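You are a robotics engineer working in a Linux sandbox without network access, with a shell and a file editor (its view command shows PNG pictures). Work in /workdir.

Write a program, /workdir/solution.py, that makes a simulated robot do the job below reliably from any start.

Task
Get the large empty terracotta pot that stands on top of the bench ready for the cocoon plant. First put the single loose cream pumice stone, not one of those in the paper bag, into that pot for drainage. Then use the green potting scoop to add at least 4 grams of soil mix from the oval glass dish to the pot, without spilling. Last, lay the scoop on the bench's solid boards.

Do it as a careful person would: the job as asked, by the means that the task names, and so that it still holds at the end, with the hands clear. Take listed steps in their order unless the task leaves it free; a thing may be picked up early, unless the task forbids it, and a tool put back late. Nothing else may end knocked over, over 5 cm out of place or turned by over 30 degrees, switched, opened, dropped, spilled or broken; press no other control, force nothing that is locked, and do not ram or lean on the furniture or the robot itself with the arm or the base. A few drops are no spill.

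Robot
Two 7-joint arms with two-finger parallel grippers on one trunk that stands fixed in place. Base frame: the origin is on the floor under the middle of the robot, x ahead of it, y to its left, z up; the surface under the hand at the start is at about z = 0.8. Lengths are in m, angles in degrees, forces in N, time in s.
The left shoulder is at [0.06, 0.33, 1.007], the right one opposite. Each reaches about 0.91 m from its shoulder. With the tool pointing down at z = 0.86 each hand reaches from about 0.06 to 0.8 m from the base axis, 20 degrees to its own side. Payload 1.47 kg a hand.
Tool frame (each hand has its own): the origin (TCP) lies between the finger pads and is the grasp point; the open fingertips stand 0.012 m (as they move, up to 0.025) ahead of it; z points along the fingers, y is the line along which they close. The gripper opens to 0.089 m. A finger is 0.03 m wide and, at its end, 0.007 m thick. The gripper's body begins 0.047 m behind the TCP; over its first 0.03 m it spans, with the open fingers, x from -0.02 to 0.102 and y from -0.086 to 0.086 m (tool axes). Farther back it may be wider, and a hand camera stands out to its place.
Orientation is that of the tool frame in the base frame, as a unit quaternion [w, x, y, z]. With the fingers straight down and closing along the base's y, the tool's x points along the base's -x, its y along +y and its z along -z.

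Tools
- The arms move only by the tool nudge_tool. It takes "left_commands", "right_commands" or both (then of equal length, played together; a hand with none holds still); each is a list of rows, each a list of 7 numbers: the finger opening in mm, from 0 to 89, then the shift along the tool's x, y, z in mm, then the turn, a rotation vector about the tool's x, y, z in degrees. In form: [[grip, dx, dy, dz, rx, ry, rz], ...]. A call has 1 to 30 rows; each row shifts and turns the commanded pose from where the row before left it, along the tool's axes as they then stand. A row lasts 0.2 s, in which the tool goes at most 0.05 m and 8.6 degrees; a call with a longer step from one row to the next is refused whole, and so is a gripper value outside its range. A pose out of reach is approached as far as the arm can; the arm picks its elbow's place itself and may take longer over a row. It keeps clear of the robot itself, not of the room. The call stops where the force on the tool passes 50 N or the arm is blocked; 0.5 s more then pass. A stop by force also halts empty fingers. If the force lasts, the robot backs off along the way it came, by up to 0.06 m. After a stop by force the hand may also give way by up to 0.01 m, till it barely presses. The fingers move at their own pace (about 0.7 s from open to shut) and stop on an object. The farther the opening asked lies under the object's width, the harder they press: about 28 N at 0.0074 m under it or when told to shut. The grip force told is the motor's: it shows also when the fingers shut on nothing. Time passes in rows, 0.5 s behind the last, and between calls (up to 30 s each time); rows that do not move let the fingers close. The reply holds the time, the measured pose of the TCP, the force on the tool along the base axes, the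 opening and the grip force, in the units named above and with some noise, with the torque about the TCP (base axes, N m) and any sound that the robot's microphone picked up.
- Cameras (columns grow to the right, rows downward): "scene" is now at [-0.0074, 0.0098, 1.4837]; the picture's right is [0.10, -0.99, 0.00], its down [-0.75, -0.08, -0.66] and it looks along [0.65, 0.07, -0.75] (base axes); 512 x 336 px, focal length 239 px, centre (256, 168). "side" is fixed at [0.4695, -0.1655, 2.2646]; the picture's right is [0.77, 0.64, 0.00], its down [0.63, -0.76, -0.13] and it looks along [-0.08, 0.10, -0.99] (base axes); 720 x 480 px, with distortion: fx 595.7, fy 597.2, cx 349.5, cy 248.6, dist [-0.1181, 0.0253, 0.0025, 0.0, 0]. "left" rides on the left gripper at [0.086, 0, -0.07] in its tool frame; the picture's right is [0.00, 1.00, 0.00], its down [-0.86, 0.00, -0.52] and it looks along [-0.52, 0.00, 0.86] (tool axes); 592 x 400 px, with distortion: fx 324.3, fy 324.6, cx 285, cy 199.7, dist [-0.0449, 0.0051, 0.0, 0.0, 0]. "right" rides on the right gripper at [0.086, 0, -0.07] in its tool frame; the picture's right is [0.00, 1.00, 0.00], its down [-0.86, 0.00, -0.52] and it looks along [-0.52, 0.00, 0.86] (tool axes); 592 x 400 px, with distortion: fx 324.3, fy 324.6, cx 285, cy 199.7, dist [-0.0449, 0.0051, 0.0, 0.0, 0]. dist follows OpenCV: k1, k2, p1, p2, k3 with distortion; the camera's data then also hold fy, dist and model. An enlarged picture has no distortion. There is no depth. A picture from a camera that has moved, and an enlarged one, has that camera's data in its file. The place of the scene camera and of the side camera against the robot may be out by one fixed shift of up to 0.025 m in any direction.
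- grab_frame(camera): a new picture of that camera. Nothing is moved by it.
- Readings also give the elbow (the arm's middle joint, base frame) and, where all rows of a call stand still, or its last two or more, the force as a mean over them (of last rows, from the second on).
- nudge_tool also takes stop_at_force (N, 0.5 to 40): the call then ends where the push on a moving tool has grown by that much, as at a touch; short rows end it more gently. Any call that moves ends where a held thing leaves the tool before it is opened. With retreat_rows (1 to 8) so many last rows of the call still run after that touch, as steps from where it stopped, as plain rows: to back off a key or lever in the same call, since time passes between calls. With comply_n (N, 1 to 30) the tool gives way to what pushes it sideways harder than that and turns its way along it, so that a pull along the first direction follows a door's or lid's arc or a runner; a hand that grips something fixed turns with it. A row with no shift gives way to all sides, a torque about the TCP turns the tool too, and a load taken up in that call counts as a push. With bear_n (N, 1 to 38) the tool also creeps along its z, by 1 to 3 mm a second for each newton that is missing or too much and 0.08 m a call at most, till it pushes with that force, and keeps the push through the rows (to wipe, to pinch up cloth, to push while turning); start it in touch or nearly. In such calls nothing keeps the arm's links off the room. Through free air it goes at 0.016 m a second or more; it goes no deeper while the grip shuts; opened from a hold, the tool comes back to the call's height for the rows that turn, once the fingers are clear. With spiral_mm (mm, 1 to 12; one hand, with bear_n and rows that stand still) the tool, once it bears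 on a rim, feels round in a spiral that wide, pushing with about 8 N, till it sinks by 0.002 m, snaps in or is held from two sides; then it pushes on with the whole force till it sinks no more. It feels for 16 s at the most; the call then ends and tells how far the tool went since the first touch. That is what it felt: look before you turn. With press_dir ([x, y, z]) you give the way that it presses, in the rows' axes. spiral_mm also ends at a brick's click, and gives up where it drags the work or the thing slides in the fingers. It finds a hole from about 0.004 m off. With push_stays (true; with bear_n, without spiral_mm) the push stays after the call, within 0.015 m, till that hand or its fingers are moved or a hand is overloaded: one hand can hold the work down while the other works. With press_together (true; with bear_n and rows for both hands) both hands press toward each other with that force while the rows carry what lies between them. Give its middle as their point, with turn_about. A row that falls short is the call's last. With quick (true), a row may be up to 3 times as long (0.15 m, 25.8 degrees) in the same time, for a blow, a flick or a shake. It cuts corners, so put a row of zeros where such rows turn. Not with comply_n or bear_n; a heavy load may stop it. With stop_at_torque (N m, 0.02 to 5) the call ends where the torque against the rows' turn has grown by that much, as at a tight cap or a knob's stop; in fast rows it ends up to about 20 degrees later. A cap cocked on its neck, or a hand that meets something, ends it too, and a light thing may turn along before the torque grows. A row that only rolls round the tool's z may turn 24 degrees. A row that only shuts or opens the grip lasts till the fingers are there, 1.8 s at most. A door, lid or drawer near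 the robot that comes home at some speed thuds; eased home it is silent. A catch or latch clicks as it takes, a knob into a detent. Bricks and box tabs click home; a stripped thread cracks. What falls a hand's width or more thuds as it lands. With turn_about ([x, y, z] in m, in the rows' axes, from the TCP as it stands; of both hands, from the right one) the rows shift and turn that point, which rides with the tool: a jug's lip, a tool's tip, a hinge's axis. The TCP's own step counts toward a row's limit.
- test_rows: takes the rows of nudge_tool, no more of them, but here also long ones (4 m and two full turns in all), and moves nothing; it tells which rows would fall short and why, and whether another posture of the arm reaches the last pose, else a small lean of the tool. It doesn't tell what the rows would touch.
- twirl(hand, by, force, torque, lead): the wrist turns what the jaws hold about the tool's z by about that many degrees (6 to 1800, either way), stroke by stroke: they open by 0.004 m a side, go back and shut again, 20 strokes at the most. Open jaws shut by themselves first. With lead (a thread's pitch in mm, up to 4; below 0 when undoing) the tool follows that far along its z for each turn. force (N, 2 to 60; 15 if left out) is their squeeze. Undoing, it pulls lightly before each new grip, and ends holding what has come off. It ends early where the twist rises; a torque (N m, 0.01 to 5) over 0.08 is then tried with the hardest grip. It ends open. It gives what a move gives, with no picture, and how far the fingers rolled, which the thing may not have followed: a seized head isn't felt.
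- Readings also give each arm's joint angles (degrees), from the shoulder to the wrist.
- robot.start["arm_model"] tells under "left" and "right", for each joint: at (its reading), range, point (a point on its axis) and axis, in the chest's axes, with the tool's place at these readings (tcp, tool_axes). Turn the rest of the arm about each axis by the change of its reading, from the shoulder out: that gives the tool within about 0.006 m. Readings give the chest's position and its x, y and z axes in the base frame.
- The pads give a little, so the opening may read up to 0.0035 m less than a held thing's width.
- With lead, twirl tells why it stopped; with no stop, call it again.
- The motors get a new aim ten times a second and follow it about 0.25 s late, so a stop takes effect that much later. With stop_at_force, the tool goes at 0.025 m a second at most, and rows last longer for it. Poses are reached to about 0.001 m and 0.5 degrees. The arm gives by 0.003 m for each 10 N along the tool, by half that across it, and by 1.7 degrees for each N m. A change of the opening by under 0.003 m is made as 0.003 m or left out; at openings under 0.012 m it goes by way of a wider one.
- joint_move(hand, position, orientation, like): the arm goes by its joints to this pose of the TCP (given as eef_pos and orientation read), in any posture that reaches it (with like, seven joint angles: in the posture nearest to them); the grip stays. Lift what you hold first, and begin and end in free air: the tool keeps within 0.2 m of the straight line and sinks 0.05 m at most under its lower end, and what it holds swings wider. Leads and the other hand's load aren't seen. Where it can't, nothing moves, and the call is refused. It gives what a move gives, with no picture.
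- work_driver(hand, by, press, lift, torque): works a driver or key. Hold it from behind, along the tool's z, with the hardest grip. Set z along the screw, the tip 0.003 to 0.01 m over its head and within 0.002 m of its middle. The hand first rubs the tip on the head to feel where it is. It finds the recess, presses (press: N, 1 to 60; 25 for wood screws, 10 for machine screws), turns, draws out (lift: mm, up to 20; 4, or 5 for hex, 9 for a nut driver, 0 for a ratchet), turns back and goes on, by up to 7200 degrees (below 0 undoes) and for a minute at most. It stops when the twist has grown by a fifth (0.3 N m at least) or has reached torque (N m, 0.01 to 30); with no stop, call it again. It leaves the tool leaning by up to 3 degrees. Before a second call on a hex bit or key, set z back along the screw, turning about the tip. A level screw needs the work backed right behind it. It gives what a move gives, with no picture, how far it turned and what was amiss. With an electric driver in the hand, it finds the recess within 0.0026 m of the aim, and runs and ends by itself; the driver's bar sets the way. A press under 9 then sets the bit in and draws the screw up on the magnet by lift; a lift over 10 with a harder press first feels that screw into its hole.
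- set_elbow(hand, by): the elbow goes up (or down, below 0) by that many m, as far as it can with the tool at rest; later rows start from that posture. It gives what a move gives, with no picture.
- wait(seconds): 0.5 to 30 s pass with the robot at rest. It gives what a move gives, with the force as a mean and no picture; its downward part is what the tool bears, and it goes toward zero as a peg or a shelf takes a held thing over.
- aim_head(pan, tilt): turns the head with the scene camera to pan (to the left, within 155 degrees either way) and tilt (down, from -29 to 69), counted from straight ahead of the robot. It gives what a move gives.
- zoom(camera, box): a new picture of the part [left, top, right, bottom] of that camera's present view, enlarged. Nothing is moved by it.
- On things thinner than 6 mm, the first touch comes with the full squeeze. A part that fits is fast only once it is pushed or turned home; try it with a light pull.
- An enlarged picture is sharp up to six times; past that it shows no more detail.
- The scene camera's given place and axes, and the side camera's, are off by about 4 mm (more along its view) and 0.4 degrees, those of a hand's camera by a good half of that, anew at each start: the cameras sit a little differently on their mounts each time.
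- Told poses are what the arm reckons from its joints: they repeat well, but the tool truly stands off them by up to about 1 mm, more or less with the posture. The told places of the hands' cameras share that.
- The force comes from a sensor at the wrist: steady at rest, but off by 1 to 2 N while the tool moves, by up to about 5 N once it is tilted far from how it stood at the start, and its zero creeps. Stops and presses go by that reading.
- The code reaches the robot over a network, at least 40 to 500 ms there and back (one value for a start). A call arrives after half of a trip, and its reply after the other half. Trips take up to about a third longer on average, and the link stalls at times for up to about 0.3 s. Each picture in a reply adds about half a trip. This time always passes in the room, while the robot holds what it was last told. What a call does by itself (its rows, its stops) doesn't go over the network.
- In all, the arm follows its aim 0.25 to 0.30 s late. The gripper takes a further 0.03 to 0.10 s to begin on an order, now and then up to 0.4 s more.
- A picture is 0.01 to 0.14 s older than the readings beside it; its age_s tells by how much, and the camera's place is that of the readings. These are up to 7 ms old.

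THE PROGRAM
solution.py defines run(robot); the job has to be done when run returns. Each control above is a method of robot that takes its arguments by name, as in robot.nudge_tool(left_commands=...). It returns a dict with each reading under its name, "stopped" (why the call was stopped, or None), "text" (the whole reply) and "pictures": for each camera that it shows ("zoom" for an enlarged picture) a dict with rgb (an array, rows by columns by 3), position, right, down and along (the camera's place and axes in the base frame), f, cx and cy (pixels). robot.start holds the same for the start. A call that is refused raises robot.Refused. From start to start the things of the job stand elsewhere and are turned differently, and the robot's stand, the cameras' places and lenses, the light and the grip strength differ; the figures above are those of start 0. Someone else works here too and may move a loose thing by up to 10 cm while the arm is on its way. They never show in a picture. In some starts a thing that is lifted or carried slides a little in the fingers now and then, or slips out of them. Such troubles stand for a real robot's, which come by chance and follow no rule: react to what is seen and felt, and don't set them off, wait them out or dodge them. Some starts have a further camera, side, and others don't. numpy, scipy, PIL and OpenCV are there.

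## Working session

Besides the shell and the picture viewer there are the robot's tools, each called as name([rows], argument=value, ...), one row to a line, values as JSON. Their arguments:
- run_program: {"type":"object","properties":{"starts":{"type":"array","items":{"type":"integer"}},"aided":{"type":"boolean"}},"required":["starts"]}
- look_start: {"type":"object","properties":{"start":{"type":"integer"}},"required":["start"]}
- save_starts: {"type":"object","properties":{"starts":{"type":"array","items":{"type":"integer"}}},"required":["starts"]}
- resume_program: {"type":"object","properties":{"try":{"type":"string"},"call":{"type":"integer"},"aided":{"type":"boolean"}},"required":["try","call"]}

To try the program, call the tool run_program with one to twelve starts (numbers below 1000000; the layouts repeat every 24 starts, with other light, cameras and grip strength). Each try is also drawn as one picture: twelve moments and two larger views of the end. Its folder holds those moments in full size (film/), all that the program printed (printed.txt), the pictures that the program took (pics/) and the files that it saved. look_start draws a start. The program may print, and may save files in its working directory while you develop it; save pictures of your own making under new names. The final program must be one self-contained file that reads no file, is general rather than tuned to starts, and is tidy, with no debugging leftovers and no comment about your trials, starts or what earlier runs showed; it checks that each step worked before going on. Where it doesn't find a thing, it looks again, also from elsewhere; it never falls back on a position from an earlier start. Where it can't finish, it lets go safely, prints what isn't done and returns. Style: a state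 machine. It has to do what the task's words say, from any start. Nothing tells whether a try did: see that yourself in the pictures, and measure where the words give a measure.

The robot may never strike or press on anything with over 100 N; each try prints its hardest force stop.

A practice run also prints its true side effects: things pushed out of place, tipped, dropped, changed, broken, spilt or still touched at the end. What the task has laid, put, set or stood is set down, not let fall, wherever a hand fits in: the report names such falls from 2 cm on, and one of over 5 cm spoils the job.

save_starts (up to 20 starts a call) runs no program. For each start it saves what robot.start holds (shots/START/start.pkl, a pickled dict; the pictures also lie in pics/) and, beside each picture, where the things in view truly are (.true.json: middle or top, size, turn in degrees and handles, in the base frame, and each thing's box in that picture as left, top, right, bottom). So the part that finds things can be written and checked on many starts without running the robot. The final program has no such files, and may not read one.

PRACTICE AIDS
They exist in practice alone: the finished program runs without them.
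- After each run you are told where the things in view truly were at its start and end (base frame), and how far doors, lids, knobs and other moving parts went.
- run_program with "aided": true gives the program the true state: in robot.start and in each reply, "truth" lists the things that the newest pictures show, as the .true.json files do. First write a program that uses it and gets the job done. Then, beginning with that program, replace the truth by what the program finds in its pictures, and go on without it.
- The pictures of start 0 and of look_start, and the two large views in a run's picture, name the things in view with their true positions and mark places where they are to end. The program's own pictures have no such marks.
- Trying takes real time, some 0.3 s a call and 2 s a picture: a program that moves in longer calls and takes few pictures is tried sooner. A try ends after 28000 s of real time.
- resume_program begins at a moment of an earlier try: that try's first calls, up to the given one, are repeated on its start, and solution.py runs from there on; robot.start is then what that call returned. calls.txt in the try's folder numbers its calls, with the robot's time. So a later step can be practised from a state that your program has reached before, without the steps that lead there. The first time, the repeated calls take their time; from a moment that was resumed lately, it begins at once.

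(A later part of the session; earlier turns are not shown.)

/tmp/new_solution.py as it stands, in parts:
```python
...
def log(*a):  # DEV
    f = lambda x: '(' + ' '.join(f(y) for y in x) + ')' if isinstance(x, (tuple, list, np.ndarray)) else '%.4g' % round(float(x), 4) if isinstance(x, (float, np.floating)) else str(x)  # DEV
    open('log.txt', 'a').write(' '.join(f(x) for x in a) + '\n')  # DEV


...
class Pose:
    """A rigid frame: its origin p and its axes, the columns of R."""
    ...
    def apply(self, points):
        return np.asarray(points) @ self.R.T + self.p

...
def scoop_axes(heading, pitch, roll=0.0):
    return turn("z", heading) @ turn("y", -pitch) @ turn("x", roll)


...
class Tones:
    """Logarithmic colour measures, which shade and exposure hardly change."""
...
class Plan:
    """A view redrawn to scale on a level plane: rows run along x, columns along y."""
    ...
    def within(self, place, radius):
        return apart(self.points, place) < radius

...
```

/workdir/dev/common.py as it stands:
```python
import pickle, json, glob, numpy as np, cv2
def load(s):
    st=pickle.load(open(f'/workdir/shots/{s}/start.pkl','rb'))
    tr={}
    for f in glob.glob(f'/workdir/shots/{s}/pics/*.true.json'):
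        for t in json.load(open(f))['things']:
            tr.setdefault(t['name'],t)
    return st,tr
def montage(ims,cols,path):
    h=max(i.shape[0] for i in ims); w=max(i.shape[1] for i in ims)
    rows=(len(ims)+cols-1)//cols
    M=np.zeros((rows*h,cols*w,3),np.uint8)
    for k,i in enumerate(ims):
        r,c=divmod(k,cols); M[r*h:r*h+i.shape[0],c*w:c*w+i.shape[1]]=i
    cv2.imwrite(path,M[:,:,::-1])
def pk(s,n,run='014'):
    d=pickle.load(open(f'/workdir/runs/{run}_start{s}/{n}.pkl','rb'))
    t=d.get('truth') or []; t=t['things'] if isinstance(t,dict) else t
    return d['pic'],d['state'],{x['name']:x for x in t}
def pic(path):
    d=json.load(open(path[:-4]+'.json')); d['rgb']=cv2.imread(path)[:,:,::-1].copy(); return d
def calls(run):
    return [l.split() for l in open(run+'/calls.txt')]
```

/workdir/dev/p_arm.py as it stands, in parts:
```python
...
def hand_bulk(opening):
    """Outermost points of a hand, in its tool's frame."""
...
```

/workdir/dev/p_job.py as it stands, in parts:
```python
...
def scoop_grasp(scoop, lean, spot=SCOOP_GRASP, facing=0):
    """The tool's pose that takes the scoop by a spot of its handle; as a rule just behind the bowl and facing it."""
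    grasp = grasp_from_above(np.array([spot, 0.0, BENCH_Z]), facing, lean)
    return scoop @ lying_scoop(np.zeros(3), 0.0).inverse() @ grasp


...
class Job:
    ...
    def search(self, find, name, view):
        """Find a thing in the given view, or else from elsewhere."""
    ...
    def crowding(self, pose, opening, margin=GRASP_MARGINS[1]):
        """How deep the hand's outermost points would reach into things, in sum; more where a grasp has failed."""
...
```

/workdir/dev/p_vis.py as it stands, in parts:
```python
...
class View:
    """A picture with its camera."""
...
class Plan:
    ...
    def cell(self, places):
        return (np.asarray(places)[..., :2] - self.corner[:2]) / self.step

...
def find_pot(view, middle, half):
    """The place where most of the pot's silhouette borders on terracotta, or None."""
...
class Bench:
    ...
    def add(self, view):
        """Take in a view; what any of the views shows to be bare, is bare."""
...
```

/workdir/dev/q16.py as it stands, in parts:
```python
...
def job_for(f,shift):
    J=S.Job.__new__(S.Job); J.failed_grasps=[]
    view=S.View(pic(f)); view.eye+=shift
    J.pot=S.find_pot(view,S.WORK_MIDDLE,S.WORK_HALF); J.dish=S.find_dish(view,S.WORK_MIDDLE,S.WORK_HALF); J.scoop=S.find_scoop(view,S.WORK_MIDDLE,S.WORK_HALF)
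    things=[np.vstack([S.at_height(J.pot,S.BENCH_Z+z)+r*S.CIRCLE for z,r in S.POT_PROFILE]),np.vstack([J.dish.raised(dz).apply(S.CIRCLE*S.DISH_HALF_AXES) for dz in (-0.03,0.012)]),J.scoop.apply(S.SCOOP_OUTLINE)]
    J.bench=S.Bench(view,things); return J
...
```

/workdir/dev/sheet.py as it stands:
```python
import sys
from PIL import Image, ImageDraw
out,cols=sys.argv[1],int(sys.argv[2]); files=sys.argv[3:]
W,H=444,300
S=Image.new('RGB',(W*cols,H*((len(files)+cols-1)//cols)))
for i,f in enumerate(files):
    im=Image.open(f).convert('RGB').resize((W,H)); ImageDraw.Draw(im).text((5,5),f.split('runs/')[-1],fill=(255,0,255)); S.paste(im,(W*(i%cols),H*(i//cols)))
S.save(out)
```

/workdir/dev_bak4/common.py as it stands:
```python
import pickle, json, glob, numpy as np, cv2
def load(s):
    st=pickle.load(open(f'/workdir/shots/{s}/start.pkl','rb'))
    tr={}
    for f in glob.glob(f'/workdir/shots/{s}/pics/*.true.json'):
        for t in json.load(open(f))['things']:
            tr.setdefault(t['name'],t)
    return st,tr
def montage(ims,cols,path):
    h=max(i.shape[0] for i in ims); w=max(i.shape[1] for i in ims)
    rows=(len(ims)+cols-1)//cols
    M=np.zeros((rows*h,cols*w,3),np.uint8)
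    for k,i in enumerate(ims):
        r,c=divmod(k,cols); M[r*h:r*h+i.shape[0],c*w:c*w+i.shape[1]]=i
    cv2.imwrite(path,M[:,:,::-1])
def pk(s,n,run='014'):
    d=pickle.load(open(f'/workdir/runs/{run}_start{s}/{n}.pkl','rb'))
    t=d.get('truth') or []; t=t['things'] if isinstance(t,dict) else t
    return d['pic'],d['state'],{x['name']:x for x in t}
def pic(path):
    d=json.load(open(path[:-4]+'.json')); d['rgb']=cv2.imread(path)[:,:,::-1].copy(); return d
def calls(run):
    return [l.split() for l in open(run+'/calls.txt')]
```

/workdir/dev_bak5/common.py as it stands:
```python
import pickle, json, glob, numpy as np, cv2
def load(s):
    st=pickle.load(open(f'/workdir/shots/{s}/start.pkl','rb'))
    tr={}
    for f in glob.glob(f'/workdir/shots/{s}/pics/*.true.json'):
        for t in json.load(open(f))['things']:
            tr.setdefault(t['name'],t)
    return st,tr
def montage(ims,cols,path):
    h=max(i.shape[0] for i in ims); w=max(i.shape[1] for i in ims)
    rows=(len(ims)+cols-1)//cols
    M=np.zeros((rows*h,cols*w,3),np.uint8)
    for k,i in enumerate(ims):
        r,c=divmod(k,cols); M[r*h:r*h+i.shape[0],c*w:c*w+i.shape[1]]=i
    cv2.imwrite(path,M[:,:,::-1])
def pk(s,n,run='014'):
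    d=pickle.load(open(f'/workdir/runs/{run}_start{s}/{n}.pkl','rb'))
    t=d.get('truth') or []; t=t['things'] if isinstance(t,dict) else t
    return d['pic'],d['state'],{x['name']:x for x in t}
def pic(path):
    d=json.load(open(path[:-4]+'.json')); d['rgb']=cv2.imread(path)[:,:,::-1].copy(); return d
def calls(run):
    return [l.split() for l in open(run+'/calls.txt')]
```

```bash
cd /workdir/dev; cat p_vis.py
```

```text
# ---------------------------------------------------------------- pictures

class Tones:
    """Logarithmic colour measures, which shade and exposure hardly change."""

    def __init__(self, rgb, blur=1.0):
        r, g, b = np.log(cv2.GaussianBlur(rgb, (0, 0), blur) + 5.0).transpose(2, 0, 1)
        self.light = (r + g + b) / 3
        self.red = r - g
        self.yellow = r - b
        self.green = np.minimum(g - (r + b) / 2, 2 * (g - np.maximum(r, b)) + 0.2)


class View:
    """A picture with its camera."""

    def __init__(self, picture):
        self.rgb = np.asarray(picture["rgb"], np.float32)
        self.eye = np.array(picture["position"], float)
        self.axes = np.array([picture["right"], picture["down"], picture["along"]], float)
        self.focal = np.array([picture["f"], picture.get("fy", picture["f"])], float)
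        self.centre = np.array([picture["cx"], picture["cy"]], float) - 0.5
        self.radial = np.array(picture.get("dist", (0.0, 0.0)), float)[:2]

    def _bulge(self, xy):
        r2 = np.minimum((xy ** 2).sum(-1, keepdims=True), 3.0)
        return 1 + self.radial[0] * r2 + self.radial[1] * r2 ** 2

    def pixels(self, points):
        local = (np.asarray(points) - self.eye) @ self.axes.T
        xy = local[..., :2] / np.maximum(local[..., 2:], 1e-3)
        return xy * self._bulge(xy) * self.focal + self.centre

    def rays(self, pixels):
        xy = seen = (np.asarray(pixels, float) - self.centre) / self.focal
        for _ in range(5):
            xy = seen / self._bulge(xy)
        return xy @ self.axes[:2] + self.axes[2]

    def on_plane(self, pixels, z):
        rays = self.rays(pixels)
        return self.eye + rays * ((z - self.eye[2]) / np.minimum(rays[..., 2:], -0.05))

    def shows(self, pixels, margin=1):
        return ((pixels >= margin) & (pixels <= np.array(self.rgb.shape[1::-1]) - 1 - margin)).all(-1)


class Plan:
    """A view redrawn to scale on a level plane: rows run along x, columns along y."""

    def __init__(self, view, middle, half, step):
        self.step = step
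        self.points = grid(middle, half, step)
        self.corner = self.points[0, 0]
        pixels = view.pixels(self.points).astype(np.float32)
        self.seen = view.shows(pixels)
        self.rgb = cv2.remap(view.rgb, pixels, None, cv2.INTER_LINEAR, borderMode=cv2.BORDER_REPLICATE)

    def place(self, cells):
        return self.corner + np.asarray(cells) @ (self.step * np.eye(2, 3))

    def cell(self, places):
        return (np.asarray(places)[..., :2] - self.corner[:2]) / self.step

    def disc(self, radius):
        return cv2.getStructuringElement(cv2.MORPH_ELLIPSE, (2 * int(round(radius / self.step)) + 1,) * 2)

    def opened(self, mask, radius):
        return cv2.morphologyEx(mask.astype(np.uint8), cv2.MORPH_OPEN, self.disc(radius)) > 0

    def closed(self, mask, radius):
        return cv2.morphologyEx(mask.astype(np.uint8), cv2.MORPH_CLOSE, self.disc(radius)) > 0

    def within(self, place, radius):
        return apart(self.points, place) < radius

    def area(self, mask):
        return float(mask.sum()) * self.step ** 2

    def blobs(self, mask, least_area):
        labels, _ = ndimage.label(mask, np.ones((3, 3)))
        areas = np.bincount(labels.ravel()) * self.step ** 2
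        return [labels == k for k in np.flatnonzero(areas >= least_area) if k]


def spread(points):
    """The middle of a patch of points, its half axes (long, short) as an ellipse, and its long direction."""
    values, vectors = np.linalg.eigh(np.cov(points[:, :2].T))
    return points.mean(0), 2 * np.sqrt(np.maximum(values[::-1], 0)), np.r_[vectors[:, 1], 0.0]


def hull(mask):
    filled = np.zeros(mask.shape, np.uint8)
    cv2.fillConvexPoly(filled, cv2.convexHull(cv2.findNonZero(mask.astype(np.uint8))), 1)
    return filled > 0


def sample(image, cells):
    return ndimage.map_coordinates(image, np.moveaxis(cells, -1, 0), order=1, mode="nearest")


# ---------------------------------------------------------------- finding things

def closed_path(gain):
    """The column for each row of gain that sums highest, going round and never jumping."""
    count = len(gain)
    totals = [gain[0]]
    for k in range(1, 3 * count):
        totals.append(ndimage.maximum_filter1d(totals[-1], 3, mode="nearest") + gain[k % count])
    path = [int(totals[-1].argmax())]
    for total in totals[-2:count - 1:-1]:
        low = max(path[-1] - 1, 0)
        path.append(low + int(total[low:path[-1] + 2].argmax()))
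    return np.array(path[::-1][:count])


def stone_likeness(tones, cell, inner):
    """How well a closed, sharp, stone-sized edge on plain ground runs round cell (1 mm), and its middle.
    The edge is sought from the inner-th radius on: farther out, it cannot be that of one lit facet."""
    spokes = np.array([toward(a)[:2] for a in range(0, 360, 10)])
    radii = np.arange(4, 42)
    for _ in range(3):
        web = cell + spokes[:, None] * radii[:, None]
        light, yellow = sample(tones.light, web), sample(tones.yellow, web)
        edges = np.abs(np.gradient(light, axis=1)) + 2 * np.gradient(yellow, axis=1)
        rim = inner + closed_path(np.minimum(edges[:, inner:18], 0.1))
        cell = cell + 2 * (spokes * radii[rim, None]).mean(0)
    sharp = np.sort(np.minimum(edges[np.arange(len(rim)), rim], 0.06))[:18].mean()
    arcs = (np.arange(0, 36, 2)[:, None] + np.arange(28)) % 36  # a part of the ground may lie off the bench
    busy = np.median(edges[:, 26:].max(1)[arcs], axis=1) + np.median(np.abs(edges[:, :2]).max(1))
    ground = np.stack([0.3 * light[:, 24:].mean(1), yellow[:, 24:].mean(1)])[:, arcs]
    uneven = np.percentile(np.abs(ground - np.median(ground, axis=2, keepdims=True)).sum(0), 60, axis=1)
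    widths = radii[rim].reshape(2, -1).sum(0)
    misfit = np.abs(widths - np.clip(widths, 22, 36)).mean()
    brighter = np.median(light[:, :4]) - np.median(light[:, 24:])
    if sharp < 0.018 or not -0.4 < brighter < 0.5:
        return 0.0, cell
    return sharp / (0.02 + (busy + uneven).min()) / (1 + misfit), cell


def find_stones(view, middle, half, least):
    """Places on the bench that may be the stone, which is greyer than the wood; the likeliest first."""
    plan = Plan(view, at_height(middle, BENCH_Z + STONE_MIDDLE), half, 0.001)
    tones, yellow = Tones(plan.rgb, 1.0), Tones(plan.rgb, 4.0).yellow
    around = [np.roll(yellow, tuple((25 * toward(a)[:2]).astype(int)), (0, 1)) for a in range(0, 360, 30)]
    greyer = np.partition(around, 3, axis=0)[3] - yellow
    peaks = (greyer == ndimage.maximum_filter(greyer, 21)) & (greyer > 0.02) & plan.seen
    rated = [stone_likeness(tones, cell, inner) for cell, inner in product(np.argwhere(peaks), (3, 7))]
    rated.sort(key=lambda rating: -rating[0])
    log('stones', *[(l, plan.place(c)[:2]) for l, c in rated[:3]])  # DEV
    return [plan.place(cell) for likeness, cell in rated if likeness >= least]


def find_stones_on_soil(view, dish):
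    """Places in the dish where the soil surrounds a pale patch that is far larger than a grain."""
    plan = Plan(view, at_height(dish.p, SOIL_Z + STONE_MIDDLE / 2), 0.2, 0.001)
    tones = Tones(plan.rgb, 1.0)
    soil = (oval_radius(dish, plan.points, SOIL_HALF_AXES) < 0.9) & plan.seen
    if not soil.any():
        return []
    pale = (tones.red < 0.6 * np.median(tones.red[soil])) & (tones.light > np.median(tones.light[soil]) + 0.2)
    patches = [patch for patch in plan.blobs(plan.opened(pale & plan.seen, 0.008), 2.5e-4)
               if plan.area(patch) < 9e-4 and soil[patch].mean() > 0.5]
    log('on soil', *[(1e4 * plan.area(p), plan.points[p].mean(0)) for p in patches])  # DEV
    return [plan.points[patch].mean(0) for patch in sorted(patches, key=np.sum, reverse=True)]


def stone_heading(view, stone):
    """The heading of the stone's two long, flat sides, from its outline as seen from above."""
    plan = Plan(view, stone, 0.03, 0.00025)
    tones = Tones(plan.rgb, 1.5)
    spokes = np.array([toward(a) for a in range(0, 360, 2)])
    web = stone + spokes[:, None] * np.arange(0.008, 0.02, plan.step)[:, None]
    light, yellow = (np.gradient(sample(tone, plan.cell(web)), axis=1) for tone in (tones.light, tones.yellow))
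    rim = web[np.arange(len(web)), closed_path(np.minimum(np.abs(light), 0.02) + 2 * yellow)]
    widths = ndimage.uniform_filter1d(np.ptp(rim @ spokes.T, axis=0), 9, mode="wrap")
    log('stone widths', 1e3 * widths.min(), 1e3 * widths.max(), heading_of(spokes[widths.argmin()]))  # DEV
    return heading_of(spokes[widths.argmin()]) + 90


def find_pot(view, middle, half):
    """The place where most of the pot's silhouette borders on terracotta, or None."""
    red = Tones(view.rgb, 1.0).red
    outward = np.array([toward(a) for a in range(0, 360, 8)])
    heights, radii = BENCH_Z + POT_PROFILE[:, 0], POT_PROFILE[:, 1]
    scales = (view.eye[2] - POT_RIM_Z) / (view.eye[2] - heights)

    def agreement(places, gap):
        reach = ((places - view.eye) @ outward.T)[..., None] + radii
        level = (reach * scales).argmax(-1)
        sides = []
        for offset in (-gap, gap):
            points = places[:, None] + outward * (radii[level] + offset)[..., None]
            points[..., 2] = heights[level]
            pixels = view.pixels(points)
            sides.append(np.where(view.shows(pixels), sample(red, pixels[..., ::-1]), np.nan))
        inner, outer = sides
        return np.nan_to_num(np.clip((inner - np.maximum(outer, 0.15)) / 0.25, 0, 1) * (inner > 0.35)).mean(1)

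    place = at_height(middle, POT_RIM_Z)
    for span, step, gap in ((half, 0.006, 0.007), (0.01, 0.001, 0.003)):
        places = grid(place, span, step).reshape(-1, 3)
        scores = agreement(places, gap)
        if scores.max() < 0.3:
            return None
        near = (np.linalg.norm(places - places[scores.argmax()], axis=1) < 0.01) & (scores > 0.95 * scores.max())
        place = places[near].mean(0)
    log('pot', scores.max(), place)  # DEV
    return place


def best_match(plan, weights, shape, border, headings):
    """Where a flat shape covers most of weights, with least just outside it: score, place and heading."""
    reach = int((np.abs(shape).max() * 1.05 + border) / plan.step) + 1
    best = (-1.0, None, None)
    for heading in headings:
        inside = np.zeros((2 * reach + 1,) * 2, np.uint8)
        corners = (shape @ turn("z", heading).T)[:, 1::-1] / plan.step + reach
        cv2.fillPoly(inside, [np.round(corners).astype(np.int32)], 1)
        outside = cv2.dilate(inside, plan.disc(border)) - inside
        kernel = (inside / inside.sum() - outside / outside.sum()).astype(np.float32)
        scores = cv2.filter2D(weights.astype(np.float32), -1, kernel, borderType=cv2.BORDER_CONSTANT)
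        if scores.max() > best[0]:
            best = (scores.max(), plan.place(np.unravel_index(scores.argmax(), scores.shape)), heading)
    return best


def find_dish(view, middle, half):
    """The oval of grainy, brown soil: its middle and the heading of its length, or None."""
    plan = Plan(view, at_height(middle, SOIL_Z), half, 0.002)
    fine, smooth = Tones(plan.rgb, 1.0), Tones(plan.rgb, 3.0)
    grainy = cv2.GaussianBlur(np.abs(fine.light - smooth.light), (0, 0), 2)
    brown = smooth.red - np.median(smooth.red[plan.seen])
    soil = np.clip((grainy - 0.02) / 0.03, 0, 1) * np.clip(brown / 0.06, 0, 1) * (brown < 0.38) * plan.seen
    score, place, heading = best_match(plan, soil, CIRCLE * SOIL_HALF_AXES, 0.02, range(0, 180, 10))
    log('dish', score, place, heading)  # DEV
    return Pose(place, turn("z", heading)) if score > 0.35 else None


def find_scoop(view, middle, half, likeness=0.58):
    """The green shape of the scoop, taken to lie on the boards within the right hand's reach, or None."""
    plan = Plan(view, at_height(middle, SCOOP_REST_Z), half, 0.002)
    green = (Tones(plan.rgb, 0.7).green > GREEN) & plan.seen & (plan.points[..., 1] < RIGHT_REACH_Y)
    score, place, heading = best_match(plan, green, SCOOP_OUTLINE, 0.016, range(0, 360, 5))
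    log('scoop', score, place, heading)  # DEV
    return lying_scoop(place, heading) if score > likeness else None


def sight_scoop(view, near):
    """Points in line with the handle's end and with the bowl of a scoop that lies any way."""
    plan = Plan(view, at_height(near, SOIL_Z), 0.22, 0.001)
    green = plan.closed((Tones(plan.rgb, 1.0).green > GREEN) & plan.seen, 0.004)
    sights = []
    for patch in plan.blobs(green, 10e-4):
        points = plan.points[patch]
        middle, (length, width), direction = spread(points)
        along = (points - middle) @ direction
        along *= np.sign((along ** 3).sum())
        log('patch', 1e4 * plan.area(patch), middle, length, width)  # DEV
        if 1.5 * width < length < 0.16 and apart(middle, near) < 0.13:
            sights.append(np.array([points[along > along.max() - 0.003].mean(0), middle]))
    if not sights:
        raise Setback("the scoop is not there")
    return min(sights, key=lambda sight: apart(sight[1], near))


def triangulate_scoop(views, sights):
    """The scoop's pose from two sights of it, by cameras that stand apart across its length."""
    normals = [np.cross(*(sight - view.eye)) for view, sight in zip(views, sights)]
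    axis = np.cross(*normals)
    axis *= np.sign(axis @ (sights[0][1] - sights[0][0])) / np.linalg.norm(axis)
    ray = sights[0][0] - views[0].eye
    end = views[0].eye + ray * (normals[1] @ (views[1].eye - views[0].eye)) / (normals[1] @ ray)
    log('placed', end + SCOOP_TIP[0] * axis, heading_of(axis), pitch_of(axis))  # DEV
    if not BENCH_Z - 0.01 < end[2] < BENCH_Z + 0.2:
        raise Setback("it is not clear how the scoop lies")
    return Pose(end + SCOOP_TIP[0] * axis, scoop_axes(heading_of(axis), pitch_of(axis)))


def fit_scoop(view, guesses, slack):
    """Lay the scoop's outline on the green edges in the view, from each of the guesses (the likeliest first).
    Slack tells how far they may be out. Gives the best pose and the share of the outline that fits."""
    green = (Tones(view.rgb, 1.0).green > GREEN).astype(np.uint8)
    green = cv2.morphologyEx(green, cv2.MORPH_OPEN, np.ones((3, 3)))
    depth = cv2.distanceTransform(green, cv2.DIST_L2, 5) - cv2.distanceTransform(1 - green, cv2.DIST_L2, 5)
    depth = cv2.GaussianBlur(depth, (0, 0), 1.0)

    def posed(guess, x):
        change = x * slack
        return guess @ Pose(change[:3], Rotation.from_rotvec(change[3:], degrees=True).as_matrix())

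    def misses(scoop):
        points = scoop.apply(SCOOP_OUTLINE)
        pixels = view.pixels(points)
        metres = np.linalg.norm(points - view.eye, axis=1) / view.focal[0]
        return np.where(view.shows(pixels), sample(depth, pixels[:, ::-1]) * metres, 0.0015)

    def residuals(x, guess, scale):
        miss = misses(posed(guess, x)) / scale
        return np.r_[miss / np.sqrt(1 + miss ** 2), x]

    fits = {}
    for guess, slide in product(guesses, (0.0, -0.8, 0.8)):
        x = np.array([slide, 0, 0, 0, 0, 0])
        for scale in (0.003, 0.001):
            fit = least_squares(residuals, x, args=(guess, scale), max_nfev=25)
            x = fit.x
        fits[posed(guess, x)] = fit.cost + 3 * (guess is not guesses[0])
    scoop = min(fits, key=fits.get)
    return scoop, float((np.abs(misses(scoop)) < 0.002).mean())


def soil_in_bowl(view, scoop, tool):
    """The area of the bowl that soil covers ahead of the fingers; what lies beyond the picture counts like its edge."""
    points = grid(np.array([0.058, 0.0, -0.005]), (0.033, 0.016), 0.001)
    pixels = view.pixels(scoop.apply(points))
    covered = sample(Tones(view.rgb, 1.0).green, pixels[..., ::-1]) < 0.5 * GREEN
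    inside = np.abs(points[..., 1]) < np.interp(points[..., 0], *np.transpose(BOWL_EDGE)) - 0.004
    ahead = pixels[..., 1] < view.pixels(tool.apply([0.02, 0.0, FINGERTIPS]))[1]
    return float((covered & inside & ahead).sum()) * 0.001 ** 2


class PotFloor:
    """The floor of the pot, seen from above."""

    def __init__(self, view, pot):
        self.plan = Plan(view, at_height(pot, POT_FLOOR_Z + 0.008), 0.06, 0.0005)
        self.tones = Tones(self.plan.rgb, 2.5)
        self.floor = self.plan.within(pot, 0.045)

    def stone_area(self):
        clay = np.median(self.tones.red[~self.floor])
        pale = (self.tones.red < 0.6 * clay) & (self.tones.light > np.median(self.tones.light[self.floor]))
        return self.plan.area(self.plan.opened(pale & self.floor, 0.006))

    def soil_area(self, before):
        """The area that has become duller and darker, against the pot's wall, since the earlier view."""
        duller = before.tones.red - self.tones.red + 0.3 * (before.tones.light - self.tones.light)
        soil = (duller - np.median(duller[~self.floor]) > 0.13) & self.floor
        return self.plan.area(self.plan.opened(soil, 0.002))


class Bench:
    """Where the solid boards lie bare and how tall the clutter may be, leaving out the given things."""

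    def __init__(self, view, things):
        self.things, self.bare = things, False
        self.add(view)

    def add(self, view):
        """Take in a view; what any of the views shows to be bare, is bare."""
        self.plan = plan = Plan(view, WORK_MIDDLE, (0.35, 0.8), 0.003)
        without_seams = cv2.medianBlur(cv2.morphologyEx(plan.rgb, cv2.MORPH_CLOSE, np.ones((3, 1))), 5)
        tones = Tones(without_seams, 0.8)
        middle = plan.seen & plan.within(WORK_MIDDLE, 0.5) & (np.abs(plan.points[..., 0] - WORK_MIDDLE[0]) < 0.15)
        light, red, yellow = (t - np.median(t[middle]) for t in (tones.light, tones.red, tones.yellow))
        edge = sum(np.hypot(*np.gradient(t)) for t in (light, 2 * yellow))
        plain = (edge < 0.032) & (light > -0.6) & (np.abs(red) < 0.1) & (np.abs(yellow) < 0.18) & plan.seen
        boards, covered = self._wide_parts(plain), np.zeros(plain.shape, np.uint8)
        for points in self.things:
            rays = points - view.eye
            cells = plan.cell(view.eye + rays * (BENCH_Z - view.eye[2]) / rays[:, 2:])
            cv2.fillConvexPoly(covered, cv2.convexHull(cells[:, ::-1].astype(np.int32)), 1)
        top, far = hull(boards | self.bare), plan.points[..., 0] > WORK_MIDDLE[0]
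        covered = top & plan.seen & (cv2.dilate(covered, plan.disc(0.021)) > 0)
        between = self._wide_parts(plain | covered) & ~far  # farther off, the things may hide the foot of clutter
        self.bare = plan.closed(self.bare | boards | covered | between, 0.006)
        self.room = ndimage.distance_transform_edt(self.bare) * plan.step
        clutter = plan.opened(~self.bare & (top | far), 0.018)
        bulk = ndimage.maximum_filter(ndimage.distance_transform_edt(clutter), 15) * plan.step
        self.heights = np.minimum(3 * bulk, TALLEST_CLUTTER) * clutter

    def _wide_parts(self, mask):
        wide = self.plan.blobs(self.plan.opened(self.plan.closed(mask, 0.003), 0.021), 0.03)
        if not wide:
            raise Setback("the bench's boards are not in view")
        return np.any(wide, axis=0)

    def room_at(self, points):
        return sample(self.room, self.plan.cell(points))

    def surrounds(self, place):
        return (self.room_at(place + 0.035 * CIRCLE) > 0).mean() > 0.35

    def height_at(self, points, margin):
        return sample(self.heights, self.plan.cell(points[:, None] + margin * CIRCLE[::4])).max(1)
```

```bash
cd /workdir/dev; cat q17.py; cat q16.py | head -60; R=../runs/054_start473; python sheet.py /tmp/a.png 2 $R/pics/053_right.png $R/pics/055_right.png $R/bench2.png $R/bench3.png
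```

```text
import os; os.environ['SOL']='/tmp/new_solution.py'
from q16 import *
from multiprocessing import Pool
def draw(J,bx,by):
    B=J.bench; im=np.clip(B.plan.rgb*np.where(B.room>0,1,.6)[...,None]+B.heights[...,None]*[0,900,0],0,255).astype(np.uint8)
    for (dx,dy,r) in ((.115,-.385,.06),(.115,-.545,.042)):
        c=B.plan.cell(np.array([bx+dx,by+dy])); cv2.circle(im,(int(c[1]),int(c[0])),int(r/.003),(255,0,0),1)
    return im[::-1,::-1][:, 230:].copy()
def one(d):
    s=int(d.split('start')[-1]); bx,by=load(s%24)[1]['potting bench']['top'][:2]
    P=sorted(glob.glob(d+'/pics/*.png'))[4:]
    scenes=[f for f in P if 'scene' in f]; 
    k=next(i for i,f in enumerate(P) if 'right' in f and i>6); sf=[f for f in P[:k] if 'scene' in f][-1]
    # head shift as the program finds it
    v=S.View(pic(scenes[0])); rough=S.find_pot(v,S.WORK_MIDDLE,S.WORK_HALF); ex=S.find_pot(S.View(pic(P[1])),rough,0.045)
    J=job_for(sf,ex-rough); a=draw(J,bx,by)
    def stats():
        out=[]
        for (dx,dy,r) in ((.115,-.385,.05),(.115,-.545,.035)):
            out.append(1-(J.bench.heights[J.bench.plan.within(np.array([bx+dx,by+dy,0]),r)]>0.05).mean())
        return np.round(out,2), round(J.crowding(S.scoop_grasp(J.scoop,6),0.034,0.02),3), round(J.crowding(S.scoop_grasp(J.scoop,6),0.034,0.0),3)
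    s0=stats(); views=[P[k]]+([P[k+1]] if s==449 else [])
    try:
        for f in views: J.bench.add(S.View(pic(f)))
    except S.Setback as e: print(e)
    return d[-12:],s0,stats(),a,draw(J,bx,by)
if __name__=='__main__':
    ds=[d for a in sys.argv[1:] for d in sorted(glob.glob('/workdir/runs/'+a))]
    with Pool(os.cpu_count()) as p: R=p.map(one,ds)
    for r in R: print(r[:3])
    montage([i for r in R[:12] for i in r[3:]],6,'/tmp/m.png')
import sys,importlib.util,os,re
from common import *
spec=importlib.util.spec_from_file_location('S',os.environ.get('SOL','/workdir/dev/final_e.py')); S=importlib.util.module_from_spec(spec); spec.loader.exec_module(S)
S.log=lambda *a: None
def job_for(f,shift):
    J=S.Job.__new__(S.Job); J.failed_grasps=[]
    view=S.View(pic(f)); view.eye+=shift
    J.pot=S.find_pot(view,S.WORK_MIDDLE,S.WORK_HALF); J.dish=S.find_dish(view,S.WORK_MIDDLE,S.WORK_HALF); J.scoop=S.find_scoop(view,S.WORK_MIDDLE,S.WORK_HALF)
    things=[np.vstack([S.at_height(J.pot,S.BENCH_Z+z)+r*S.CIRCLE for z,r in S.POT_PROFILE]),np.vstack([J.dish.raised(dz).apply(S.CIRCLE*S.DISH_HALF_AXES) for dz in (-0.03,0.012)]),J.scoop.apply(S.SCOOP_OUTLINE)]
    J.bench=S.Bench(view,things); return J
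if __name__=='__main__':
    J=job_for('/workdir/runs/053_start449/pics/056_scene.png',[-0.0031,0.0126,0])
    print(J.scoop.p)
    for sc in (J.scoop,S.lying_scoop([0.456,-0.3639],-77.8)):
      for facing in (0,180):
        for spot in (-0.003,-0.03,-0.05,-0.07):
            print(facing,spot,' | '.join('%d: %s'%(lean,' '.join('%.3f'%J.crowding(S.scoop_grasp(sc,lean,spot,facing),S.SCOOP_OPENING,m) for m in (0,0.008))) for lean in (6,12,19,26,-4,-12)))
    g=S.scoop_grasp(J.scoop,6); P=g.apply(S.hand_bulk(0.034)); print(np.c_[P,J.bench.height_at(P,0)].round(3))
```

View /tmp/a.png

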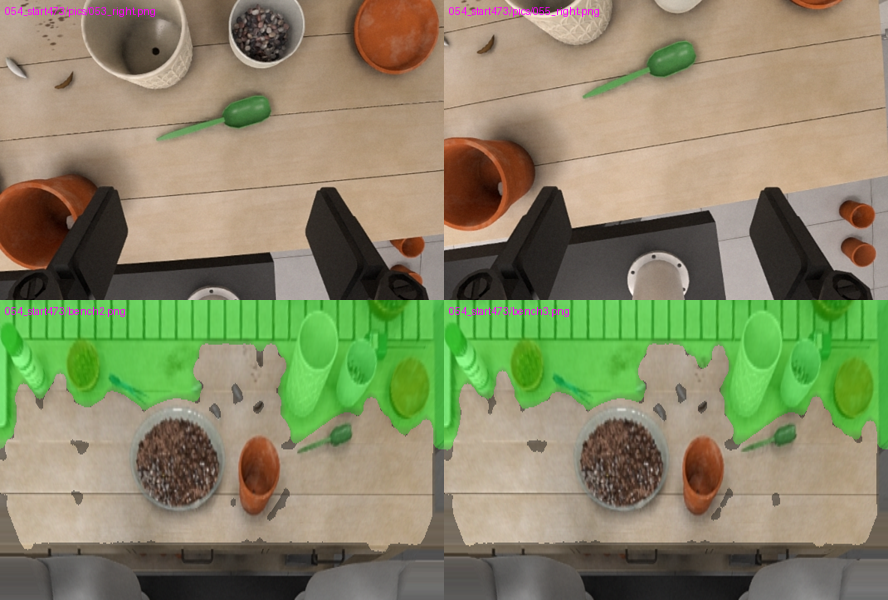

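```bash
cd /workdir/runs; python3 - <<'E'
import glob,re
for f in sorted(glob.glob('0[3-5]*/log.txt')):
    L=open(f).read().split('\n')
    for i,l in enumerate(L):
        if l.startswith('fetch '):
            pl=[x for x in L[max(0,i-3):i] if x.startswith('placed')]
            out=''; w=None
            for x in L[i+1:]:
                m=re.search(r' w ([\d.e-]+)',x)
                if m: w=m.group(1)
                if x.startswith('!!') : out=x; break
                if x.startswith('=='): out=x; break
            print(f[:-8],l,pl[-1:] ,w,out)
E
```

```text
033_start336 fetch -0.003 26 0 ['placed (0.4303 -0.0441 0.8541) 88.4 -8.8'] 0.0097 == dig 103.7
033_start336 fetch -0.03 26 0 ['placed (0.3855 -0.2743 0.8853) 67.76 -57.84'] 0.0108 == lay_scoop 184.7
034_start353 fetch -0.003 4 0.0372 ['placed (0.4548 -0.3682 0.8074) -78.09 5.464'] 0.0092 == dig 83.9
035_start0 fetch -0.05 26 0 ['placed (0.4036 -0.2463 0.8709) 130.9 -42.17'] 0.0108 == lay_scoop 96.4
035_start12 fetch -0.07 26 0 ['placed (0.4101 -0.1237 0.8688) 124.4 -42.15'] 0.0104 == lay_scoop 101.6
035_start14 fetch -0.03 26 0 ['placed (0.4851 -0.1756 0.9005) 120.8 2.33'] 0.0109 == lay_scoop 85
035_start19 fetch -0.003 26 0 ['placed (0.3776 0.0784 0.8531) 115 1.543'] 0.0103 == dig 108.4
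041_start364 fetch -0.003 -4 0.0097 ['placed (0.4102 -0.3016 0.812) 153.6 4.043'] 0.0096 == lay_scoop 105
042_start390 fetch -0.003 -12 0.0257 ['placed (0.5379 -0.2557 0.8811) 117.9 52.29'] 0.0033 == lay_scoop 187.9
048_start329 fetch -0.003 6 0.0213 ['placed (0.458 -0.3644 0.8097) -77.76 4.85'] 0.0097 == deepen_grip 81.4
049_start408 fetch (180 -0.003 6) 0 ['placed (0.4057 -0.3655 0.8093) 9.553 4.415'] 0.0092 == lay_scoop 34.2
049_start415 fetch (180 -0.003 6) 0 ['placed (0.4537 -0.3723 0.8102) 49.31 4.748'] 0.0096 == lay_scoop 35.9
049_start416 fetch (180 -0.003 6) 0 ['placed (0.3983 -0.4102 0.8101) -135 3.649'] 0.0096 == lay_scoop 33.6
053_start449 fetch (0 -0.07 26) 0.1112 ['placed (0.456 -0.3639 0.8106) -77.77 3.47'] 0 !! the right hand lost what it held
053_start449 fetch (0 -0.07 19) 0.0551 ['placed (0.4589 -0.3638 0.8103) -77.51 4.314'] 0 !! the right hand lost what it held
053_start449 fetch (0 -0.07 26) 0.1332 ['placed (0.4602 -0.3646 0.8107) -77.28 4.934'] 0 !! the right hand lost what it held
053_start449 fetch (0 -0.07 26) 0.1502 ['placed (0.4601 -0.3645 0.8101) -76.77 4.396'] 0 !! the right hand lost what it held
053_start449 fetch (0 -0.003 -12) 0.0365 ['placed (0.4602 -0.365 0.8077) -75.96 4.302'] 0.0097 == lay_scoop 185.4
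054_start449 fetch (-0.003 0 6) 0 0.0098 ['placed (0.456 -0.364 0.8109) -77.76 4.593'] 0 !! the right hand lost what it held
054_start449 fetch (-0.003 0 6) 0 0.0209 ['placed (0.4438 -0.3232 0.8129) -75.13 4.226'] 0.0097 == dig 102.5
054_start473 fetch (-0.07 0 19) 0.0201 0.0321 ['placed (0.4593 -0.3675 0.8076) -78.34 5.457'] 0.034 !! the fingers did not close on the scoop
054_start473 fetch (-0.003 0 -4) 0 0.0431 ['placed (0.4601 -0.3673 0.8062) -79.88 5.323'] 0.0096 == lay_scoop 115.5
054_start497 fetch (-0.07 0 19) 0.0201 0.0294 ['placed (0.4556 -0.3669 0.8083) -77.86 4.6'] 0.034 !! the fingers did not close on the scoop
054_start497 fetch (-0.003 0 -4) 0 0.0385 ['placed (0.4557 -0.3664 0.8054) -77.6 4.896'] 0.0095 == lay_scoop 109
```

```bash
cd /workdir/dev; cat > q18.py <<'E'
import os; os.environ['SOL']='/tmp/new_solution.py'
from q16 import *
def run(d,sf,hv,sc):
    P=sorted(glob.glob(d+'/pics/*.png'))[4:]
    scenes=[f for f in P if 'scene' in f]
    v=S.View(pic(scenes[0])); rough=S.find_pot(v,S.WORK_MIDDLE,S.WORK_HALF); ex=S.find_pot(S.View(pic(P[1])),rough,0.045)
    J=job_for(d+'/pics/'+sf,ex-rough)
    for f in hv: J.bench.add(S.View(pic(d+'/pics/'+f)))
    print(d,sf)
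    for facing in (0,180):
        for spot in (-0.003,-0.03,-0.05,-0.07):
            print(facing,spot,' | '.join('%d: %s'%(lean,' '.join('%.3f'%J.crowding(S.scoop_grasp(sc,lean,spot,facing),S.SCOOP_OPENING,m) for m in (0,0.008))) for lean in (6,12,19,26,-4,-12)))
    B=J.bench; im=np.clip(B.plan.rgb*np.where(B.room>0,1,.6)[...,None]+B.heights[...,None]*[0,900,0],0,255).astype(np.uint8)
    im=cv2.resize(im,None,fx=4,fy=4,interpolation=cv2.INTER_NEAREST)
    g=S.scoop_grasp(sc,6); Pp=g.apply(S.hand_bulk(0.034))
    for p in Pp:
        c=(B.plan.cell(p)+.5)*4; cv2.circle(im,(int(c[1]),int(c[0])),3,(255,0,0) if p[2]<0.926 else (0,0,255),-1)
    s=int(d.split('start')[-1]); bx,by=load(s%24)[1]['potting bench']['top'][:2]
    for (dx,dy,r) in ((.115,-.385,.06),(.115,-.545,.042)):
        c=(B.plan.cell(np.array([bx+dx,by+dy]))+.5)*4; cv2.circle(im,(int(c[1]),int(c[0])),int(r/.003*4),(255,255,0),1)
    return im[200:750,300:900][::-1,::-1].copy()
d='/workdir/runs/054_start473'
a=run(d,'049_scene.png',['053_right.png','055_right.png'],S.Pose([0.4593,-0.3675,0.8076],S.scoop_axes(-78.34,5.457)))
b=run(d,'071_scene.png',['074_right.png','077_right.png'],S.Pose([0.4601,-0.3673,0.8062],S.scoop_axes(-79.88,5.3)))
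montage([a,b],2,'/tmp/m.png')
print({k:(v.get('centre') or v.get('top'),v.get('size')) for k,v in load(17)[1].items()})
E
cat p_head.py p_vis.py p_arm.py p_job.py > /tmp/new_solution.py; python q18.py
```

```text
/workdir/runs/054_start473 049_scene.png
0 -0.003 6: 0.172 0.255 | 12: 0.170 0.254 | 19: 0.171 0.256 | 26: 0.174 0.262 | -4: 0.152 0.255 | -12: 0.139 0.228
0 -0.03 6: 0.212 0.257 | 12: 0.155 0.250 | 19: 0.100 0.233 | 26: 0.095 0.217 | -4: 0.187 0.262 | -12: 0.157 0.258
0 -0.05 6: 0.103 0.158 | 12: 0.096 0.116 | 19: 0.088 0.110 | 26: 0.033 0.105 | -4: 0.144 0.185 | -12: 0.168 0.241
0 -0.07 6: 0.046 0.109 | 12: 0.027 0.049 | 19: 0.000 0.032 | 26: 0.011 0.011 | -4: 0.057 0.123 | -12: 0.107 0.162
180 -0.003 6: 0.135 0.253 | 12: 0.139 0.228 | 19: 0.105 0.235 | 26: 0.102 0.179 | -4: 0.173 0.256 | -12: 0.170 0.254
180 -0.03 6: 0.193 0.261 | 12: 0.157 0.258 | 19: 0.158 0.257 | 26: 0.162 0.260 | -4: 0.220 0.259 | -12: 0.155 0.250
180 -0.05 6: 0.149 0.197 | 12: 0.168 0.241 | 19: 0.173 0.249 | 26: 0.217 0.256 | -4: 0.105 0.164 | -12: 0.096 0.116
180 -0.07 6: 0.079 0.124 | 12: 0.107 0.162 | 19: 0.138 0.181 | 26: 0.164 0.189 | -4: 0.053 0.111 | -12: 0.027 0.049
/workdir/runs/054_start473 071_scene.png
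0 -0.003 6: 0.028 0.048 | 12: 0.026 0.046 | 19: 0.026 0.060 | 26: 0.026 0.081 | -4: 0.000 0.043 | -12: 0.000 0.056
0 -0.03 6: 0.000 0.078 | 12: 0.014 0.078 | 19: 0.018 0.066 | 26: 0.013 0.050 | -4: 0.018 0.037 | -12: 0.019 0.039
0 -0.05 6: 0.020 0.059 | 12: 0.014 0.034 | 19: 0.000 0.028 | 26: 0.000 0.024 | -4: 0.016 0.079 | -12: 0.000 0.074
0 -0.07 6: 0.000 0.031 | 12: 0.000 0.026 | 19: 0.000 0.014 | 26: 0.000 0.000 | -4: 0.021 0.040 | -12: 0.027 0.062
180 -0.003 6: 0.000 0.038 | 12: 0.000 0.056 | 19: 0.018 0.042 | 26: 0.026 0.049 | -4: 0.028 0.049 | -12: 0.026 0.046
180 -0.03 6: 0.018 0.043 | 12: 0.019 0.039 | 19: 0.018 0.042 | 26: 0.000 0.035 | -4: 0.002 0.075 | -12: 0.014 0.078
180 -0.05 6: 0.000 0.077 | 12: 0.000 0.074 | 19: 0.012 0.065 | 26: 0.016 0.036 | -4: 0.023 0.063 | -12: 0.014 0.034
180 -0.07 6: 0.022 0.042 | 12: 0.027 0.062 | 19: 0.033 0.077 | 26: 0.000 0.083 | -4: 0.000 0.033 | -12: 0.000 0.026
{'pumice stone': ([0.237, 0.481, 0.811], [0.026, 0.027, 0.023]), 'large terracotta pot': ([0.34, -0.113, 0.849], [0.128, 0.125, 0.098]), 'green potting scoop': ([0.456, -0.363, 0.804], [0.19, 0.042, 0.016]), 'oval glass dish': ([0.39, 0.15, 0.826], [0.319, 0.224, 0.052]), 'potting bench': ([0.46, 0.1, 0.8], [1.68, 0.45]), 'shrivelled leaf': ([0.543, -0.132, 0.803], [0.041, 0.014, 0.008]), 'cream glazed pot': ([0.575, -0.285, 0.858], [0.121, 0.119, 0.117]), 'cocoon plant leaf': ([0.572, -0.053, 0.805], [0.047, 0.01, 0.012])}
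```

View /tmp/m.png

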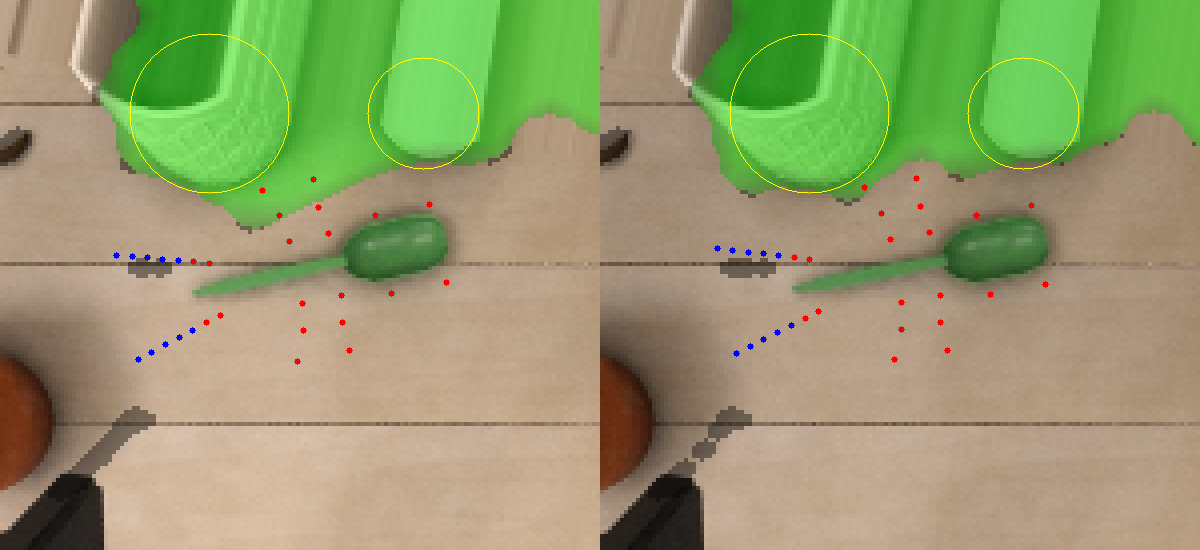

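```bash
cd /workdir/dev; cat > q19.py <<'E'
import os; os.environ['SOL']='/tmp/new_solution.py'
from q16 import *
def masks(f,shift=0):
    view=S.View(pic(f)); view.eye+=shift
    plan = S.Plan(view, S.WORK_MIDDLE, (0.35, 0.8), 0.003)
    ws = cv2.medianBlur(cv2.morphologyEx(plan.rgb, cv2.MORPH_CLOSE, np.ones((3, 1))), 5)
    tones = S.Tones(ws, 0.8)
    middle = plan.seen & plan.within(S.WORK_MIDDLE, 0.5) & (np.abs(plan.points[..., 0] - 0.45) < 0.15)
    light, red, yellow = (t - np.median(t[middle]) for t in (tones.light, tones.red, tones.yellow))
    edge = sum(np.hypot(*np.gradient(t)) for t in (light, 2 * yellow))
    im=plan.rgb.copy()
    im[edge>=0.032]=im[edge>=0.032]*.5+[120,0,0]
    im[light<=-0.6]=im[light<=-0.6]*.5+[0,0,120]
    m=(np.abs(red)>=0.1)|(np.abs(yellow)>=0.18); im[m]=im[m]*.5+[0,120,0]
    im=cv2.resize(np.clip(im,0,255).astype(np.uint8),None,fx=4,fy=4,interpolation=cv2.INTER_NEAREST)
    return im[300:750,350:850][::-1,::-1].copy()
d='/workdir/runs/054_start473/pics/'
montage([masks(d+f) for f in ('049_scene.png','053_right.png','055_right.png','071_scene.png','074_right.png','077_right.png')],3,'/tmp/m.png')
E
python q19.py
```

```text
(no output)
```

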